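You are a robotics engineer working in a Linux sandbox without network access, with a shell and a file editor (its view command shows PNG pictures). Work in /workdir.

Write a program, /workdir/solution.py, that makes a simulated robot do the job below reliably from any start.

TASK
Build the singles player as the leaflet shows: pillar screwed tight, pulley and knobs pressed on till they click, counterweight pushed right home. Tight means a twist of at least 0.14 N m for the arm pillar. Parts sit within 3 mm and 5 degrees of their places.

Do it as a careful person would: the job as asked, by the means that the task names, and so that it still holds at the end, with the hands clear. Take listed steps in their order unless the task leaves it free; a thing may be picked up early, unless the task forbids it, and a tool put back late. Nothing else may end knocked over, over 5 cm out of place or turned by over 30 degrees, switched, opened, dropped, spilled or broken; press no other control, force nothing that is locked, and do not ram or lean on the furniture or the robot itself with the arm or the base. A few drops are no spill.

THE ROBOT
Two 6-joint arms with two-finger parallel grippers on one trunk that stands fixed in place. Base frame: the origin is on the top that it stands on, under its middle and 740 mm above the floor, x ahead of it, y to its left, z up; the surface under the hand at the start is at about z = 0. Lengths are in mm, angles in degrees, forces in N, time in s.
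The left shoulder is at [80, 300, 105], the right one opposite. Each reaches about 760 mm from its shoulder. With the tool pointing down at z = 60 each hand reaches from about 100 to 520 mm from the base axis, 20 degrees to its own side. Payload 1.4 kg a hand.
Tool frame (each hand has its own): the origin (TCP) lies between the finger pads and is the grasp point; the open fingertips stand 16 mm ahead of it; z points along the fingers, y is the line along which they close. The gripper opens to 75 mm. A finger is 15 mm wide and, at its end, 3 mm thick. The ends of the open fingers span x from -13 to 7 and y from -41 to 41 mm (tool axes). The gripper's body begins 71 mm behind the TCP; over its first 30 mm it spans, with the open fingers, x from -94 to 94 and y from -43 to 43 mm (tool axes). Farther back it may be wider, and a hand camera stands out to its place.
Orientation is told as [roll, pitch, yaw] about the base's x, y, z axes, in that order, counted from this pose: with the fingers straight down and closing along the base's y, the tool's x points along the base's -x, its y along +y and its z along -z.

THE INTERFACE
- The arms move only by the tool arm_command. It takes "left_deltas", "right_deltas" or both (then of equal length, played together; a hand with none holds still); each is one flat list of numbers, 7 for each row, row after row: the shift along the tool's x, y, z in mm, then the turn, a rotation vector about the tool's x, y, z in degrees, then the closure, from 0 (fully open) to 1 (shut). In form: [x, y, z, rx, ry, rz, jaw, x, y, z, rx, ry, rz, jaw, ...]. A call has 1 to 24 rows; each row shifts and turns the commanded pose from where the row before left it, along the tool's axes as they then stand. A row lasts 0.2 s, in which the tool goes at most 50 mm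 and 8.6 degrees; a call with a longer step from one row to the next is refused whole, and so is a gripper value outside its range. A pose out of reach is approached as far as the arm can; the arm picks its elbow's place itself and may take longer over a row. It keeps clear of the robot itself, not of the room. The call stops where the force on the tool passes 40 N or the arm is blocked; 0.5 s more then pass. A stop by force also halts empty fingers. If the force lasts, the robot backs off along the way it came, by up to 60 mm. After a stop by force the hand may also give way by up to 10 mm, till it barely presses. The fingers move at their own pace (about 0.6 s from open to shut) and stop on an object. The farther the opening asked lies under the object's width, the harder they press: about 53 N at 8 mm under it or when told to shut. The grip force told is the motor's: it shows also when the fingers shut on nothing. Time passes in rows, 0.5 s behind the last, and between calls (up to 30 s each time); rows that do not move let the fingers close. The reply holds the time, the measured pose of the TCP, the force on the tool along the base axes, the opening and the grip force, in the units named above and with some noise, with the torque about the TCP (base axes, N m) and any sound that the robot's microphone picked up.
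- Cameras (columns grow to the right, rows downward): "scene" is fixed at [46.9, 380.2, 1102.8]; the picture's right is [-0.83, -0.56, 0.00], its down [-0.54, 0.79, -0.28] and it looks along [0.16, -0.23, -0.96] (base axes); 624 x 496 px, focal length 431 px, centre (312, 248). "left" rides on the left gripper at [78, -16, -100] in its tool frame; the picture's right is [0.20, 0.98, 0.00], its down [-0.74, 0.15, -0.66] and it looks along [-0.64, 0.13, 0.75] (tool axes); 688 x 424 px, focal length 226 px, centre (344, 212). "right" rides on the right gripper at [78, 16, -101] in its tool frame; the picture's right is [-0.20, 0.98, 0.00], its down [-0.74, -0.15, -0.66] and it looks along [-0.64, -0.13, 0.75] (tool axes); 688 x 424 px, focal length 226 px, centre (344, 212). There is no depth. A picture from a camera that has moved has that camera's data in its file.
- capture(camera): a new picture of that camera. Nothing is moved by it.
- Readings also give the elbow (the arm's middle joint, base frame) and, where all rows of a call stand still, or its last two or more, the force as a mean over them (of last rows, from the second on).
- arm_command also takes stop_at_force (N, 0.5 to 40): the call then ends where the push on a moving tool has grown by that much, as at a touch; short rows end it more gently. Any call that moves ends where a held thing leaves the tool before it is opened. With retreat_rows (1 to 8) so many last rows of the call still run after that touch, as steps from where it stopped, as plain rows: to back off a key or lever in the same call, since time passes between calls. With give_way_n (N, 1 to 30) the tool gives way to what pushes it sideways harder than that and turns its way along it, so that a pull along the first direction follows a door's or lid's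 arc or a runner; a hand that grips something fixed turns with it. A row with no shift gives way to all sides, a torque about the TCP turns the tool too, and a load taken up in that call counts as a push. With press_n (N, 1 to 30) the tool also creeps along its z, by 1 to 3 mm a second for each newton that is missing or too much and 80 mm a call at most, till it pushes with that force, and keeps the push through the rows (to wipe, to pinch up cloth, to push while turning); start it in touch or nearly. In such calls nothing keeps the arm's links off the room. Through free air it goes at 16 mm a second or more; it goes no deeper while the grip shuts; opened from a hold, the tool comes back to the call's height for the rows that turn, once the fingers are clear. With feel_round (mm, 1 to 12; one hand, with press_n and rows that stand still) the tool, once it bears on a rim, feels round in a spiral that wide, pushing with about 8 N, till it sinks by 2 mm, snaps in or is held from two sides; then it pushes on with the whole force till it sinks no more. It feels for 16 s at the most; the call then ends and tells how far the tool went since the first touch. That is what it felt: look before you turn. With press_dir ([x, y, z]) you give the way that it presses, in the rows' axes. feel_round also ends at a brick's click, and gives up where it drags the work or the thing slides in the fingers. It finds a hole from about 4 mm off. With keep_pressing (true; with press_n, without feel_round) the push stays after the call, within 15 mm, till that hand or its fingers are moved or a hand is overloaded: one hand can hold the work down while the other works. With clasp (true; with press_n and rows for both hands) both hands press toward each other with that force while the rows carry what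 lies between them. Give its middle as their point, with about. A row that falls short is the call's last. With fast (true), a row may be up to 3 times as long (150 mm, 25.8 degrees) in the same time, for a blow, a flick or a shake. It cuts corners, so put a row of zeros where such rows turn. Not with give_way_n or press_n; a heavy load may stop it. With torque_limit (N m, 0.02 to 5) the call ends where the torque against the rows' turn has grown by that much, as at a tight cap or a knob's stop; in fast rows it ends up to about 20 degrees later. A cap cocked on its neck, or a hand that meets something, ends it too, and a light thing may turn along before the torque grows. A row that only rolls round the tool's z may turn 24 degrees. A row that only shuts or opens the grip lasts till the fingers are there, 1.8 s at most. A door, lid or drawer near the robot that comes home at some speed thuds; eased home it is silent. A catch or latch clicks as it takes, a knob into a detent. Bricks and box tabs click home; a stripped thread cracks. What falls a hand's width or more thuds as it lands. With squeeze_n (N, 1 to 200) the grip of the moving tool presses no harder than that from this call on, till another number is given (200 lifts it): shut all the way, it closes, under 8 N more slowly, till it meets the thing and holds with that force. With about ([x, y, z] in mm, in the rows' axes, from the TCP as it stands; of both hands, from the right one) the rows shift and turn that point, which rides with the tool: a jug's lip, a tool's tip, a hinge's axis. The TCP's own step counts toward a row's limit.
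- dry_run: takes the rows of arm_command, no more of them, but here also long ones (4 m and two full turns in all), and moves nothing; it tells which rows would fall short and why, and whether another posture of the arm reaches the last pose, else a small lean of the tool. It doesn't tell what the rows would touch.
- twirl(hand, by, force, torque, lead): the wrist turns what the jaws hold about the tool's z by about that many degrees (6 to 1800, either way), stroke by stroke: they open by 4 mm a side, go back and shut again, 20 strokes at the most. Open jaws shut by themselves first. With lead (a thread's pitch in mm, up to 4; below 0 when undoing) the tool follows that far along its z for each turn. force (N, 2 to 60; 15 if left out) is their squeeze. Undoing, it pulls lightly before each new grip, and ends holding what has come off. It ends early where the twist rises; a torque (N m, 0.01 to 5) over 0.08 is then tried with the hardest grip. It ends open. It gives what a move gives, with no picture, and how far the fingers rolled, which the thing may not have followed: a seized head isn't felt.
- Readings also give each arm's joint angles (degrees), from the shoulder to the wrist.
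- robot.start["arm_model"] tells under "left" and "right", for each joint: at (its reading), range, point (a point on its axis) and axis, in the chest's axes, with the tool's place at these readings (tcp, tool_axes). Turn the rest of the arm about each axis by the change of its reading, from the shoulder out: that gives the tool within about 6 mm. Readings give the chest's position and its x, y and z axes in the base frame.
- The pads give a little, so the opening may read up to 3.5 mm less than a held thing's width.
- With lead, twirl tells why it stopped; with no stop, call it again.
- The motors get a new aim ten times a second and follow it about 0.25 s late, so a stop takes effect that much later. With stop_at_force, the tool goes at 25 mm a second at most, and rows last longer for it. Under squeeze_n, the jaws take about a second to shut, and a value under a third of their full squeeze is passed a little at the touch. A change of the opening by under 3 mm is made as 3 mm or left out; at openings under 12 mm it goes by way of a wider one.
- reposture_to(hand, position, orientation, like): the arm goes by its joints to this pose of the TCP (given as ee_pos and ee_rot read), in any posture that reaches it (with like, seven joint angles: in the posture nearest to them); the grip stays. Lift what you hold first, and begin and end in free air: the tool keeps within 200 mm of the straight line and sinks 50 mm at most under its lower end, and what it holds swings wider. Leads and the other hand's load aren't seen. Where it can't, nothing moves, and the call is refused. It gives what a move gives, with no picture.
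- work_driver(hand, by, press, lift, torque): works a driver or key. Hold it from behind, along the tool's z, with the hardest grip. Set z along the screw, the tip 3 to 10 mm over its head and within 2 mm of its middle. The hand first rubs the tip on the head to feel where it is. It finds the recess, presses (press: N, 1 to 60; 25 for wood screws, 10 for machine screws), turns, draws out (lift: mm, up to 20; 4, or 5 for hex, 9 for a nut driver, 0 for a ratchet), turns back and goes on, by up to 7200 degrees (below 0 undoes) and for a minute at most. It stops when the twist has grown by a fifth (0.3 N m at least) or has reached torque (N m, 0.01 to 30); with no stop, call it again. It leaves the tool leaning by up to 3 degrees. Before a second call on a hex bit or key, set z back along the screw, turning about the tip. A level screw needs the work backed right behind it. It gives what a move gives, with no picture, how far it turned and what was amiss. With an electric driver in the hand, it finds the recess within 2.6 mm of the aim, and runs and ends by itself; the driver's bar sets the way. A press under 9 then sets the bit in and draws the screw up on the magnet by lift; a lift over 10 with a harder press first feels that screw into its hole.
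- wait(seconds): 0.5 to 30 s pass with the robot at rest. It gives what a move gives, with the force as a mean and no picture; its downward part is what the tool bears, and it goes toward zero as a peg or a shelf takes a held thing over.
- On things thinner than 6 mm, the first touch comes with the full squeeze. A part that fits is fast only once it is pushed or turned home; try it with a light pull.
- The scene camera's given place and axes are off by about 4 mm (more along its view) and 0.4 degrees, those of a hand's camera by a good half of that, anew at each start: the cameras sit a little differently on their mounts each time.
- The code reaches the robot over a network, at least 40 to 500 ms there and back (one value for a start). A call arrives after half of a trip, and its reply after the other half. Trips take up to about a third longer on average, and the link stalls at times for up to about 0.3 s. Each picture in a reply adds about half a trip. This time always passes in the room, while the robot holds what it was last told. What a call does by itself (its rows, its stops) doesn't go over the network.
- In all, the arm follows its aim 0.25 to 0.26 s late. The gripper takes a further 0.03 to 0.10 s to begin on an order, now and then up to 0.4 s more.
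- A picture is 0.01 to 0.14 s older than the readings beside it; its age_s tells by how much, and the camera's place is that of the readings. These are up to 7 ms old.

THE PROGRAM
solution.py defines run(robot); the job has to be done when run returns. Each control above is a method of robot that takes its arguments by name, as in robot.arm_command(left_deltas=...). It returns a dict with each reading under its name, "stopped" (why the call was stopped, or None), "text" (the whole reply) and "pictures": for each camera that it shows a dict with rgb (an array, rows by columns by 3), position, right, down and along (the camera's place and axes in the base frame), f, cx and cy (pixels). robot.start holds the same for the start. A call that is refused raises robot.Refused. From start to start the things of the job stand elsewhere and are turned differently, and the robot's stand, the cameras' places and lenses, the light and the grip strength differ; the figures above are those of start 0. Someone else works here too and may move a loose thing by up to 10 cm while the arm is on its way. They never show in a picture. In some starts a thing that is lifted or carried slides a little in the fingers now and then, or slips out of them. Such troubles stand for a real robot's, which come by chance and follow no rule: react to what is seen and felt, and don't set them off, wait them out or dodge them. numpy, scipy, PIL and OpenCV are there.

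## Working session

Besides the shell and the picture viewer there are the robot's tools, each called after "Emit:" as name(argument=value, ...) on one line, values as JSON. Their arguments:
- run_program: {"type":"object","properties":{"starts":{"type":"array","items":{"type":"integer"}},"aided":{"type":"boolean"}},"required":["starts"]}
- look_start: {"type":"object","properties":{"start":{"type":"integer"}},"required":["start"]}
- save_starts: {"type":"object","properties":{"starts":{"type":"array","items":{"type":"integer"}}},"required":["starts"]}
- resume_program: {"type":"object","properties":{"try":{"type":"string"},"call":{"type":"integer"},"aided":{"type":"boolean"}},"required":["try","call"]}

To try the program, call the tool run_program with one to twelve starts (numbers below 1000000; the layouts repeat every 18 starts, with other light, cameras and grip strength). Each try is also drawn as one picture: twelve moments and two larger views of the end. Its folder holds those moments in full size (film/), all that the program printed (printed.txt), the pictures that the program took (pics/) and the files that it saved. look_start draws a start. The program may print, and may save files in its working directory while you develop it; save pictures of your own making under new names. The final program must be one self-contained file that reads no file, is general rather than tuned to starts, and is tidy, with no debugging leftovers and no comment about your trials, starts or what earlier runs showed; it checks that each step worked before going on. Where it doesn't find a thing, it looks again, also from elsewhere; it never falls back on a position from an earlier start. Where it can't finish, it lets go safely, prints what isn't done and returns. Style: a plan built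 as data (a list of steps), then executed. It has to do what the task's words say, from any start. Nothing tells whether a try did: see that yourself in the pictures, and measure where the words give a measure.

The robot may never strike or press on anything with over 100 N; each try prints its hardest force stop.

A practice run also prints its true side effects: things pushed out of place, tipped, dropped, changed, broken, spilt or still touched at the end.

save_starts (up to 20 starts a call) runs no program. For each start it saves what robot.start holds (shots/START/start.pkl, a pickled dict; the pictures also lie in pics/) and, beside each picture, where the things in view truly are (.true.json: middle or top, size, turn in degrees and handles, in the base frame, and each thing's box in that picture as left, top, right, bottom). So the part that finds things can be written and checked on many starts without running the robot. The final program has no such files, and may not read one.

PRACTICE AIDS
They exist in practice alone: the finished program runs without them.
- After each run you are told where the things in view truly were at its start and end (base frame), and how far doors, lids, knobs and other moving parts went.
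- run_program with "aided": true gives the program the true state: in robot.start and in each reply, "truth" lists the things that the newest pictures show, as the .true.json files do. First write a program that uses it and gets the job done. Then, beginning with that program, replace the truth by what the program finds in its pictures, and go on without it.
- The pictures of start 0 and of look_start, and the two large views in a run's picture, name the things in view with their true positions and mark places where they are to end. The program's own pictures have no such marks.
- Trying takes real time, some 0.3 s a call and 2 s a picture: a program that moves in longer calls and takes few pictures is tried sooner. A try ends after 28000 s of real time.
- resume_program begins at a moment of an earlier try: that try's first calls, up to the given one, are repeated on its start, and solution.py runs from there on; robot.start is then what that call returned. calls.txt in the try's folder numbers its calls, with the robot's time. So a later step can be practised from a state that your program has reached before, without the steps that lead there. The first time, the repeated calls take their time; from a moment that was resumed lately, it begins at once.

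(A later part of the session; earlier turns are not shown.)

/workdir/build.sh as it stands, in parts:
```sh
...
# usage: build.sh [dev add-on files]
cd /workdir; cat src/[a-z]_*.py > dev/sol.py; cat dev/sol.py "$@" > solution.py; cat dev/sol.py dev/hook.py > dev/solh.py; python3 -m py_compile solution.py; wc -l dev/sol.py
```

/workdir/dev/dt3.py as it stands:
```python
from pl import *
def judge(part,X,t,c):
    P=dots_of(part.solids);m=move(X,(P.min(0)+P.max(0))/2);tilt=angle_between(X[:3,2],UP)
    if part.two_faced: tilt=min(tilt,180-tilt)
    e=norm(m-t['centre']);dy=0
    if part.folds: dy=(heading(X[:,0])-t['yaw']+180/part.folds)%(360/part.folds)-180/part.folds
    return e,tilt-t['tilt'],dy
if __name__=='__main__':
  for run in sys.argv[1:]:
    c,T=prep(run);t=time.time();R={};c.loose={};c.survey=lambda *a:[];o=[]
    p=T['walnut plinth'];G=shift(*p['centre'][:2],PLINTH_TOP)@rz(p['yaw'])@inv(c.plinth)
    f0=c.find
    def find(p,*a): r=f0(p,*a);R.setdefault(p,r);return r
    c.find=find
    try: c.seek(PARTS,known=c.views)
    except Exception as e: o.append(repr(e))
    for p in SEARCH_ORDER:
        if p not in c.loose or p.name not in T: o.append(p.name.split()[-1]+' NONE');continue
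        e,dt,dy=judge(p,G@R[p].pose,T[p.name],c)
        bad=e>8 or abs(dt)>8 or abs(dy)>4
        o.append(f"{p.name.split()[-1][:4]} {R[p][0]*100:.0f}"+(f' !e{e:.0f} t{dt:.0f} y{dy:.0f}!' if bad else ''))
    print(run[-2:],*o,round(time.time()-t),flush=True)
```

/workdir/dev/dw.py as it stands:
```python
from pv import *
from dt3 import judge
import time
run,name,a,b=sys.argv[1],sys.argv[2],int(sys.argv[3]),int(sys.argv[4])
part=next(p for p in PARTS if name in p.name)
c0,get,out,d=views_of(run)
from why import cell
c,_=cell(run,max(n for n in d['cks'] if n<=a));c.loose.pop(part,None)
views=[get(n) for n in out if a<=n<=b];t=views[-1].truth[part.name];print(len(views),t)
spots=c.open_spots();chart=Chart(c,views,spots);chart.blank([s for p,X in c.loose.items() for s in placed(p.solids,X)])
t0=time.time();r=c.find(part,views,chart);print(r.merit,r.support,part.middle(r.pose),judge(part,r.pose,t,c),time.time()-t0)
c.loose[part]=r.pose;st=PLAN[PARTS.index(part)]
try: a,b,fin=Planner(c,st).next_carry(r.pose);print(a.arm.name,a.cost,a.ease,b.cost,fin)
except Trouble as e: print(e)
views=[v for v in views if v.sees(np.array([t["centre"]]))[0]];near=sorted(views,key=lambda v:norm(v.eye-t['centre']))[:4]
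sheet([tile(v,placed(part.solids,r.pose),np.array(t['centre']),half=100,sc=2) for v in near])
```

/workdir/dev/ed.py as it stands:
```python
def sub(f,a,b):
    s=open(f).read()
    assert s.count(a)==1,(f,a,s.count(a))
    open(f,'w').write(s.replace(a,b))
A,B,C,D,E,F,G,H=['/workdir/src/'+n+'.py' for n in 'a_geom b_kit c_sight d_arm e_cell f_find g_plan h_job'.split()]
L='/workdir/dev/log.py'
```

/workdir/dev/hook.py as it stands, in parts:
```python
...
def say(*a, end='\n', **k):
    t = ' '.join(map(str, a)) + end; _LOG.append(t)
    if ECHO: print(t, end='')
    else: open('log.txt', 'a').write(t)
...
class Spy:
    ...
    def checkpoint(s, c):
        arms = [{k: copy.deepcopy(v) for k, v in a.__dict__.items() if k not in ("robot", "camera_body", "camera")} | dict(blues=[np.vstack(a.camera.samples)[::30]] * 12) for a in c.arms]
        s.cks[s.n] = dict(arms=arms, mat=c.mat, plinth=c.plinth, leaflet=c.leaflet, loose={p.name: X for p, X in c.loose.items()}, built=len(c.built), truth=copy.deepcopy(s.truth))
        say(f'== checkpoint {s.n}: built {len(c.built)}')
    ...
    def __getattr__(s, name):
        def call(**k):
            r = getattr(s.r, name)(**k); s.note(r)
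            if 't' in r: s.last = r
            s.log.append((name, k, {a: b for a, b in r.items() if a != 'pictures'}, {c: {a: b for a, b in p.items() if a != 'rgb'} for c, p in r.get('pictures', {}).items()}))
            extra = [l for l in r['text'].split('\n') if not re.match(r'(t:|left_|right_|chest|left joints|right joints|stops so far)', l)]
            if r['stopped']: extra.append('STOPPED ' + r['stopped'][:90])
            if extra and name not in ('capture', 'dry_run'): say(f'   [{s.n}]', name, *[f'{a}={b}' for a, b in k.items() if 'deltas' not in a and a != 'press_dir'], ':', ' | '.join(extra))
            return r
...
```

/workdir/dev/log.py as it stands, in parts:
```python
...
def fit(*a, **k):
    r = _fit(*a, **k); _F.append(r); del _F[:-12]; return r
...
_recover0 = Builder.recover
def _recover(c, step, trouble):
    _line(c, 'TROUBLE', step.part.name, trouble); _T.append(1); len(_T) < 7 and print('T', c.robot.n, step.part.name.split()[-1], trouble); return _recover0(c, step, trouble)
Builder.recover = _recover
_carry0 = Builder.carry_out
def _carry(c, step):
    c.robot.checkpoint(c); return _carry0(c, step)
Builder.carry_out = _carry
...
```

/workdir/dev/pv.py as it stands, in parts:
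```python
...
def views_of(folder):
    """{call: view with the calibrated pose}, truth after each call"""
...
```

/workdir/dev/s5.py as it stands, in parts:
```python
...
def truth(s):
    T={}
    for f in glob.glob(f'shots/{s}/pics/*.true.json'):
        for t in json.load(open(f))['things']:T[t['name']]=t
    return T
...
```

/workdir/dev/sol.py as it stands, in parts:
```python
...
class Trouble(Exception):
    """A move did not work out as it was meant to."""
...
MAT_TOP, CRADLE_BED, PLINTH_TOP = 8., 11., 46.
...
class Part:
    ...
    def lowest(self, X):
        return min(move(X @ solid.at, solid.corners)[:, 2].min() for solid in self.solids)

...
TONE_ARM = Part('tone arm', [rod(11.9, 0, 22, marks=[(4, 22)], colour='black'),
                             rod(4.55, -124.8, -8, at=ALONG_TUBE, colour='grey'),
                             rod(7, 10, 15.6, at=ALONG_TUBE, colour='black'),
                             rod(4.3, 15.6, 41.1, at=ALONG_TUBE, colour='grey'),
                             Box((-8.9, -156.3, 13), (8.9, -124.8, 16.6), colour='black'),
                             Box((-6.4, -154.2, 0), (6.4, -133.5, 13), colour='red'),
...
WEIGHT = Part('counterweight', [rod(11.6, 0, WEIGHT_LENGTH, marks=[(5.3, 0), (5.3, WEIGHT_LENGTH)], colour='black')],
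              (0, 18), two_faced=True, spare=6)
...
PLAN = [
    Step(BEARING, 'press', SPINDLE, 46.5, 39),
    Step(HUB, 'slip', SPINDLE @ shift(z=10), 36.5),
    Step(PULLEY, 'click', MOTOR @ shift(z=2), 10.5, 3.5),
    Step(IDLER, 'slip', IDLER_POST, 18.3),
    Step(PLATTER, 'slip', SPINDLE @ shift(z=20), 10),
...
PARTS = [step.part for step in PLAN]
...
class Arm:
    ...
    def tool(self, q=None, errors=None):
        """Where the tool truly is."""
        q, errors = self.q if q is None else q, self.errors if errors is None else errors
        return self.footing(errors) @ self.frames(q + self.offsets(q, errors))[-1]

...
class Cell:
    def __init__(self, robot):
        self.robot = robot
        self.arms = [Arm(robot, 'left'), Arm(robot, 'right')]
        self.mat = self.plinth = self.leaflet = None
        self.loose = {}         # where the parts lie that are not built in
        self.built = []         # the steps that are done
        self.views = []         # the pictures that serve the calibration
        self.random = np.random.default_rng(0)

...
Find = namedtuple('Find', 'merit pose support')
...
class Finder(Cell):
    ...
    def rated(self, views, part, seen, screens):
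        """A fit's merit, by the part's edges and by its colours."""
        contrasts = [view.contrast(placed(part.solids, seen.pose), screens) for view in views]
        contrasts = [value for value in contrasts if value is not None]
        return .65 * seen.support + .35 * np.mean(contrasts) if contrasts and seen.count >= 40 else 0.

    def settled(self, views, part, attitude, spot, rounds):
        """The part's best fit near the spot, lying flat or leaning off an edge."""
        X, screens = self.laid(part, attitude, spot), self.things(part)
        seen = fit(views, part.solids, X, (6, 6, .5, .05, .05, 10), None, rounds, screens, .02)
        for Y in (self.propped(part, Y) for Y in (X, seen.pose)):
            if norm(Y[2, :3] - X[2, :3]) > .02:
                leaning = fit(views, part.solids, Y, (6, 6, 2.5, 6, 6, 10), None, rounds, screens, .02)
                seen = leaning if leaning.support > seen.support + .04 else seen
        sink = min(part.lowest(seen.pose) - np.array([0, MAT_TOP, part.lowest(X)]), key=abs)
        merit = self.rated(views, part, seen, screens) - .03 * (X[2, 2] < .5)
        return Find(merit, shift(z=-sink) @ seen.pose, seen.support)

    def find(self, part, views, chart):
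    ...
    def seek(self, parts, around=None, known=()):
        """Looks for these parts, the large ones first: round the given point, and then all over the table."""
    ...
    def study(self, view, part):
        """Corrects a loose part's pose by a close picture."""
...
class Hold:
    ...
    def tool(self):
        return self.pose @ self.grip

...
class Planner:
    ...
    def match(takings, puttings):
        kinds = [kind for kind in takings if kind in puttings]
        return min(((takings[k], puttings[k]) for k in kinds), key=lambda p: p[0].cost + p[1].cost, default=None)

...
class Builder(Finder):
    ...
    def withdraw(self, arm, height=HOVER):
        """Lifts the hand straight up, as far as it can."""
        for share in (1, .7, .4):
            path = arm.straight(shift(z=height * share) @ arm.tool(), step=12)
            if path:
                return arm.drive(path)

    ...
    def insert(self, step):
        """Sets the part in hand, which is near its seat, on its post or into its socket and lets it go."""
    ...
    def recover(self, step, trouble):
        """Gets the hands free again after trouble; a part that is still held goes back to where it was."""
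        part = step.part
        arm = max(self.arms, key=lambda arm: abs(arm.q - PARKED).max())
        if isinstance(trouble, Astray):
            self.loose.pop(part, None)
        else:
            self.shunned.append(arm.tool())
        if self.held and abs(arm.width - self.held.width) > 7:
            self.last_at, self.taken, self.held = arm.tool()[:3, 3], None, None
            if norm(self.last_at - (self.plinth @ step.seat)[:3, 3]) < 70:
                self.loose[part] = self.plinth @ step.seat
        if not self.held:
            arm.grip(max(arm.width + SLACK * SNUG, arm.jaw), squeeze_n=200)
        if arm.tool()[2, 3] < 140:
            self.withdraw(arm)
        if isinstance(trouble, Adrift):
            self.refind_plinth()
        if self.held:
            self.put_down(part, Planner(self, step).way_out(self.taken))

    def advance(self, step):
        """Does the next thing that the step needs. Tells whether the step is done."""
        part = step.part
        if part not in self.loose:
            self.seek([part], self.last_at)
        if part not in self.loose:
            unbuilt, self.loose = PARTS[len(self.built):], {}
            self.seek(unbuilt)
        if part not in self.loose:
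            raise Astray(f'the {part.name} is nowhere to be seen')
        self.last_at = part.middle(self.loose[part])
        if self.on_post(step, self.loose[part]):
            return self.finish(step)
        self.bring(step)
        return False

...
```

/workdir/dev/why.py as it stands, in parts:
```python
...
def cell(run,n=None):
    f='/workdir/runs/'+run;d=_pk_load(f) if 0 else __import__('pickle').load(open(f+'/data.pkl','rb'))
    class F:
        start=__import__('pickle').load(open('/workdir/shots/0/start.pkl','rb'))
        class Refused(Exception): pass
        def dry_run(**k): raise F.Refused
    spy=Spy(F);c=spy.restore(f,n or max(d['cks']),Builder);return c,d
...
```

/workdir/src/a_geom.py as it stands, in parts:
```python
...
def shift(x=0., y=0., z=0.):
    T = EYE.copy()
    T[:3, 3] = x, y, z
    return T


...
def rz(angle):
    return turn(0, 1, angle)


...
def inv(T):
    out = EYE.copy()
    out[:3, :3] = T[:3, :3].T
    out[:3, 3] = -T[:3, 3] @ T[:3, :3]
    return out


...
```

View /workdir/dev/v.png

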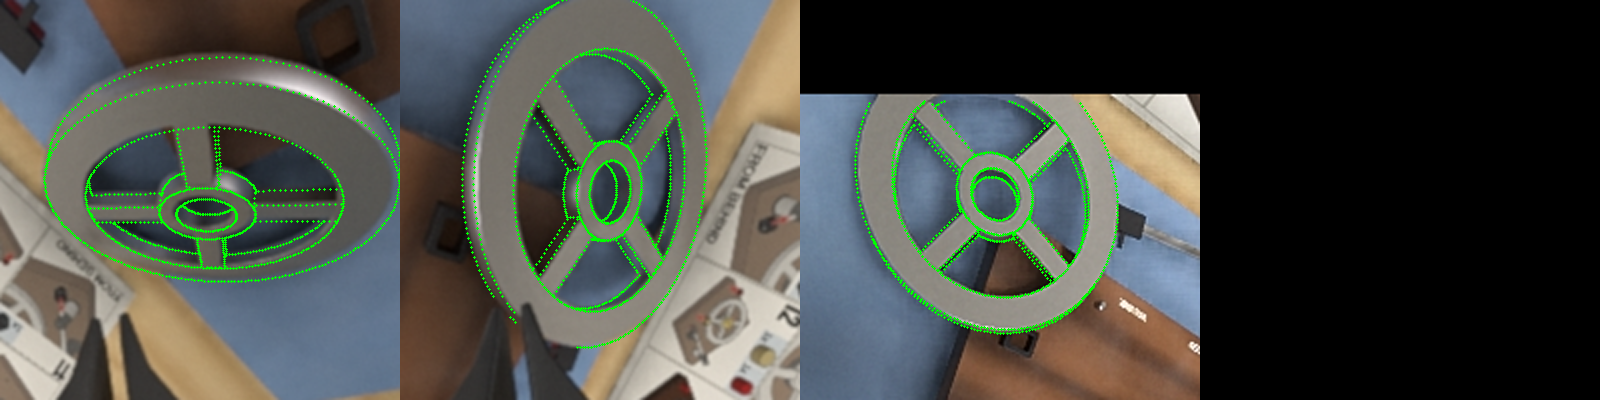

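```bash
cd /workdir; python3 - <<'EOF'
import sys;sys.path.insert(0,'dev')
from ed import *
sub(H,'''        if arm.tool()[2, 3] < 140:
            self.withdraw(arm)
''','''        if arm.tool()[2, 3] < 140 and not self.withdraw(arm) and arm.stopped:
            raise Trouble(f'the {arm.name} arm was stopped as it drew back')
''')
sub(H,'''            unbuilt, self.loose = PARTS[len(self.built):], {}
            self.seek(unbuilt)
''','''            self.loose = {}
            self.seek([other for other in PARTS if all(other is not done.part for done in self.built)])
''')
sub('dev/hook.py',"if not re.match(r'(t:|left_","if not re.match(r'(t:|head|left_")
sub(L,'''len(_T) < 7 and print('T', c.robot.n, step.part.name.split()[-1], trouble); return _recover0(c, step, trouble)''','''len(_T) < 7 and print('T', c.robot.n, step.part.name.split()[-1], trouble); _recover0(c, step, trouble)
    if c.robot.last['t'] - c.t0 > CAP: raise _Skip
class _Skip(Exception): pass
CAP = 420''')
sub(L,'''    c.robot.checkpoint(c); return _carry0(c, step)''','''    c.robot.checkpoint(c); c.t0 = c.robot.last['t']
    if step.part is WEIGHT and PLAN[8] not in c.built or step.part is TONE_ARM and not (PLAN[6] in c.built and PLAN[7] in c.built) or c.t0 > 2200: return print('LEFT OUT', step.part.name)
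    try: _carry0(c, step)
    except (_Skip, Trouble) as e:
        print('FAILED', step.part.name, e); say('FAILED', step.part.name, e)
        if c.held: raise Trouble('held')''')
EOF
./build.sh dev/hook.py dev/log.py; export OMP_NUM_THREADS=1 OPENBLAS_NUM_THREADS=1; python3 dev/s9.py 0 1 2 4 5 6 7 8 > /tmp/a.txt & python3 dev/s9.py 9 10 11 12 13 14 15 16 17; wait; cat /tmp/a.txt; cd dev; python3 dt3.py 020_start36 020_start42 017_start32 017_start34 > /tmp/a.txt & python3 dt3.py 020_start43 020_start40 017_start28 017_start35 020_start44; wait; cat /tmp/a.txt; python3 -m pyflakes sol.py 2>&1 | head
```

```text
2050 dev/sol.py
9 beari:L-7/-7 hub:L-7/-7 pulle:L-7/-7 wheel:L-7/-7 platt:L-7/-7 adapt:L-22/-7 pilla:R-38/52+r-7x11 rest:R-7/-7 arm:R7/7 count:R-15/-15+r-20 knob:R-7/-7 knob:R-23/-23 5
10 beari:L-7/-7 hub:L-7/-7 pulle: wheel:L-16/0 platt:L-15/-15 adapt:L-7/-7 pilla:R-38/52+l0x11 rest:R-23/-23 arm:L-23/-23 count:L-23/-23+l0 knob:L-30/-30 knob:L-38/-38 5
11 beari:R-7/-7 hub:R-7/-7 pulle:R-7/-7 wheel:R-7/-7 platt:R-30/-30 adapt:R-7/-7 pilla:R-7/-7@295,-510>R-45/45+r0x11 rest:R-15/-15 arm:R-23/-23 count:R-8/-8+r0 knob:R-7/-7 knob:R-15/-15 9
12 beari:L-7/-7 hub:L-7/-7 pulle:L-7/-7 wheel:L-7/-7 platt:L-7/-7 adapt:L-7/-7 pilla:L-29/52@250,-30>L-15/-15+l-7x11 rest:R-15/-15 arm:L-15/-15 count:L-23/-23+l-20 knob:R-15/-15 knob:R-45/-45 6
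13 beari:L-7/-7 hub:L-7/-7 pulle:L-7/-7 wheel:L-7/-7 platt:L-7/-7 adapt:L-7/-7 pilla:R-38/36@160,0>L-7/-7+l0x11 rest:R-15/-15@220,0>L-15/-15 arm:L-15/-15 count:L-15/-15+l-10 knob:L-15/-15 knob:L-23/-23 5
14 beari:L-17/7 hub: pulle:L-7/-7 wheel:L-7/-7 platt:L-15/-15 adapt:L-7/-7 pilla:L-38/52+l0x11 rest:L-45/-45 arm:L-7/-7 count:L-8/-8+l0 knob:L-15/-15 knob:L-23/-23 4
15 beari:L-7/-7 hub:L-7/-7 pulle:L-7/-7 wheel:L-15/-15 platt:L-15/-15 adapt:L-7/-7 pilla:R-7/-7@171,11>R-45/37@160,0>L-15/-15+l-7x11 rest:R-45/-45 arm:L-23/-23 count:L-15/-14+l-10 knob:R-23/-23 knob:R-7/-7 12
16 beari:L-7/-7 hub:L-8/0 pulle:L-7/-7 wheel:L-7/-7 platt:L-15/-15 adapt:L-7/-7 pilla:L-38/52+l0x11 rest:R-30/-30 arm:L-15/-15 count:L-15/-15+l-10 knob:L-15/-15 knob:L-23/-23 4
17 beari:L-7/-7 hub:L-7/-7 pulle:L-7/-7 wheel:L-7/-7 platt:L-7/-7 adapt:L-7/-7 pilla:R-45/45+l0x11 rest:R-7/-7 arm:R-15/-15 count:R-15/-15+l-10 knob:R-7/-7 knob:R-30/-30 5
0 beari:L-23/7 hub:L-7/-7 pulle:L-7/-7 wheel:L-15/-15 platt:L-7/-7 adapt:L-7/-7 pilla:R-45/45+l-7x11 rest:R-15/-15 arm:L-15/-15 count:L-23/-23+l-20 knob:R-15/-15 knob:L-38/-38 4
1 beari:L-7/-7 hub:L-7/-7 pulle:L-7/-7 wheel:L-7/-7 platt:L-15/-15 adapt:L-7/-7 pilla:L-15/-15@171,11>R-45/37@160,0>L-7/-7+l0x11 rest:L-45/-45 arm:L-15/-15 count:L-8/-8+l-10 knob:L-15/-15 knob:R-15/-15 10
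2 beari:R-7/-7 hub:R-7/-7 pulle:R-7/-7 wheel:R-7/-7 platt:R-15/-15 adapt:R7/7 pilla:R-8/-8@359,-461>R22/-52@250,-570>R-7/-7+r0x11 rest:R-7/-7 arm:R-7/-7 count:R-8/-8+r0 knob:R-7/-7 knob:R-7/-7 10
4 beari:L-7/-7 hub:L-7/-7 pulle:L-7/-7 wheel:L-18/0 platt:L-7/-7 adapt:L-7/-7 pilla:R-45/45+l-7x11 rest:R-15/-15 arm:L-15/-15 count:L-23/-23+l-20 knob:R-15/-15 knob:R-38/-38 4
5 beari:L-7/-7 hub:L-7/-7 pulle:L-7/-7 wheel:R-15/-15 platt:L-7/-7 adapt:R-7/-7 pilla:R-30/-30@291,-529>R38/-53+r0x11 rest:R-7/-7 arm:R-15/-15 count:R-15/-15+r-10 knob:R-7/-7 knob:R-7/-7 9
6 beari:L-7/-7 hub:L-7/-7 pulle:L-7/-7 wheel:L-7/-7 platt:L-7/-7 adapt:R-15/7 pilla:R-30/44@160,-60>L-15/-15+l-7x11 rest:R-23/-23 arm:R-38/-38 count:R-23/-19+l-20 knob:R-15/-15 knob:R-7/-7 7
7 beari:R-15/-15 hub:L-7/-7 pulle:L-7/-7 wheel:L-23/0 platt:L-15/-15 adapt:L0/-15 pilla:R-15/-15@351,-469>R38/-53+r0x11 rest:R-7/-7 arm:R-15/-15 count:R-15/-15+r-10 knob:R-7/-7 knob:R-15/-15 9
8 beari:R-7/-7 hub:R-7/-7 pulle:R-7/-7 wheel:R-7/-7 platt:R-30/-30 adapt:R-7/-7 pilla:R-29/44@340,-450>R-7/-7+r0x11 rest:R-15/-15 arm:R-7/-7 count:R7/7+r0 knob:R-7/-7 knob:R-7/-7 5
43 plat 79 arm 82 hub 75 adap 88 whee 90 bear 86 knob 90 knob 91 pull 83 rest 86 coun 82 pill 74 16
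40 plat 79 arm 85 hub 77 adap 85 whee 87 bear 83 knob 92 knob 94 pull 80 rest 88 coun 81 pill 75 14
28 plat 83 arm 81 hub 82 adap 84 whee 81 !e9 t0 y0! bear 87 knob 83 knob 90 pull 83 rest 84 coun 77 pill 74 12
35 plat 86 arm 82 hub 78 adap 89 whee 92 bear 79 knob 85 knob 93 pull 80 rest 84 coun 74 pill 76 15
44 plat 80 arm 74 hub 73 adap 84 !e2 t180 y0! whee 83 bear 88 knob 76 knob 86 pull 88 rest 77 !e2 t0 y-6! coun 73 pill 61 30
36 plat 83 arm 84 hub 72 adap 91 whee 90 bear 82 knob 92 knob 92 pull 86 rest 87 coun 73 pill 79 9
42 plat 84 arm 88 hub 82 adap 91 whee 90 bear 86 knob 89 knob 94 pull 88 rest 89 coun 86 pill 75 16
32 plat 82 arm 80 hub 78 adap 86 whee 84 bear 81 knob 84 knob 85 pull 87 rest 82 coun 69 pill 77 8
34 plat 80 arm 73 hub 58 !e3 t158 y0! adap 86 whee 86 bear 85 knob 87 knob 92 pull 83 rest 77 coun 70 pill 80 62
python3.13: No module named pyflakes
```

```bash
cd /workdir; python3 - <<'EOF'
import sys;sys.path.insert(0,'dev')
from ed import *
sub(F,'''        seen = fit(views, part.solids, X, (6, 6, .5, .05, .05, 10), None, rounds, screens, .02)
''','''        seen, start = fit(views, part.solids, X, (6, 6, .5, .05, .05, 10), None, rounds, screens, .02), X
''')
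sub(F,'''                seen = leaning if leaning.support > seen.support + .04 else seen
        sink = min(part.lowest(seen.pose) - np.array([0, MAT_TOP, part.lowest(X)]), key=abs)
        merit = self.rated(views, part, seen, screens) - .03 * (X[2, 2] < .5)
        return Find(merit, shift(z=-sink) @ seen.pose, seen.support)
''','''                seen, start = (leaning, Y) if leaning.support > seen.support + .04 else (seen, start)
        merit = self.rated(views, part, seen, screens) - .03 * (X[2, 2] < .5)
        return Find(merit, shift(z=part.lowest(start) - part.lowest(seen.pose)) @ seen.pose, seen.support)
''')
EOF
./build.sh dev/hook.py dev/log.py; export OMP_NUM_THREADS=1 OPENBLAS_NUM_THREADS=1; cd dev; python3 dt3.py 017_start28 020_start36 020_start42 > /tmp/a.txt & python3 dt3.py 020_start43 020_start40 017_start32; wait; cat /tmp/a.txt; python3 dw.py 020_start44 spoked 301 315
cat > st.py <<'EOF'
"""replays study on the logged close pictures"""
from pv import *
from why import cell
from dt3 import judge
for run in sys.argv[1:]:
    c0,get,out,d=views_of(run);built=-1;o=[]
    for l in open(f'/workdir/runs/{run}/log.txt'):
        m=re.match(r'== checkpoint (\d+): built (\d+)',l)
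        if m: built=int(m[2]);ck=int(m[1]);first=True
        m=re.match(r'\[(\d+) t\d+\] study',l)
        if m and first and int(m[1]) in out:
            first=False;c,_=cell(run,ck);part=PARTS[built];v=get(int(m[1]));t=v.truth[part.name];p=v.truth['walnut plinth']
            G=shift(*p['centre'][:2],PLINTH_TOP)@rz(p['yaw'])@inv(c.plinth)
            try: c.study(v,part);e,dt,dy=judge(part,G@c.loose[part],t,c);o.append(f"{part.name.split()[-1][:4]} e{e:.0f}"+(f" t{t['tilt']}{dt:+.0f}" if t['tilt']%90 or abs(dt)>1 else ''))
            except Trouble as e: o.append(part.name+' GONE')
    print(run,*o,sep=' | ',flush=True)
EOF
python3 st.py 020_start36 020_start42 020_start43 > /tmp/a.txt & python3 st.py 020_start40 020_start41 020_start38; wait; cat /tmp/a.txt
```

```text
2049 dev/sol.py
43 plat 79 arm 82 hub 75 adap 88 whee 90 bear 86 knob 90 knob 91 pull 83 rest 86 coun 82 pill 74 16
40 plat 79 arm 85 hub 77 adap 85 whee 87 bear 83 knob 92 knob 94 pull 80 rest 88 coun 81 pill 75 15
32 plat 82 arm 80 hub 78 adap 86 whee 84 bear 81 knob 84 knob 85 pull 87 rest 82 coun 69 pill 77 8
28 plat 83 arm 81 hub 82 adap 84 whee 81 bear 87 knob 83 knob 90 pull 83 rest 84 coun 77 pill 74 13
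36 plat 83 arm 84 hub 72 adap 91 whee 90 bear 82 knob 92 knob 92 pull 86 rest 87 coun 73 pill 79 9
42 plat 84 arm 88 hub 82 adap 91 whee 90 bear 86 knob 89 knob 94 pull 88 rest 89 coun 86 pill 75 18
4 {'name': 'spoked platter', 'centre': [431.0, -90.0, 45.0], 'size': [172.0, 172.0, 10.0], 'yaw': -169.0, 'tilt': 22, 'foot_top_z': [-6.0, 96.0]}
0.7942242427874553 0.7439099984610611 [430.31 -85.26  45.88] (np.float64(4.8666924552946655), np.float64(0.7553554311103312), np.float64(0.6560705479753608)) 0.7969982624053955
right 0.6105696722028497 1.0 0.2554428034716217 True
020_start40 | bear e1 | hub e3 | pull e4 | whee e1 t18-2 | plat e3 | adap e1 | pill e2 | rest e6 | arm e4
020_start41 | bear e1 | hub e2 | pull e1 | whee e1 | plat e1 | adap e1 | pill e2 | rest e3 | arm e1 | coun e3
020_start38 | bear e1 | hub e1 | pull e2 | whee e2 | plat e1 | adap e1 | pill e2 | rest e2 | arm e1 | coun e1
020_start36 | bear e1 t30+4 | hub e3 | pull e1 | whee e3 | plat e2 | adap e1 | pill e1 | rest e1
020_start42 | bear e1 | hub e1 | pull e1 | whee e2 | plat e2 | adap e1 t26-0 | pill e3 | rest e1
020_start43 | bear e1 | hub e2 | pull e1 | whee e1 t23-1 | plat e2 | adap e1 t14-1 | pill e2 | rest e1 | arm e1
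```

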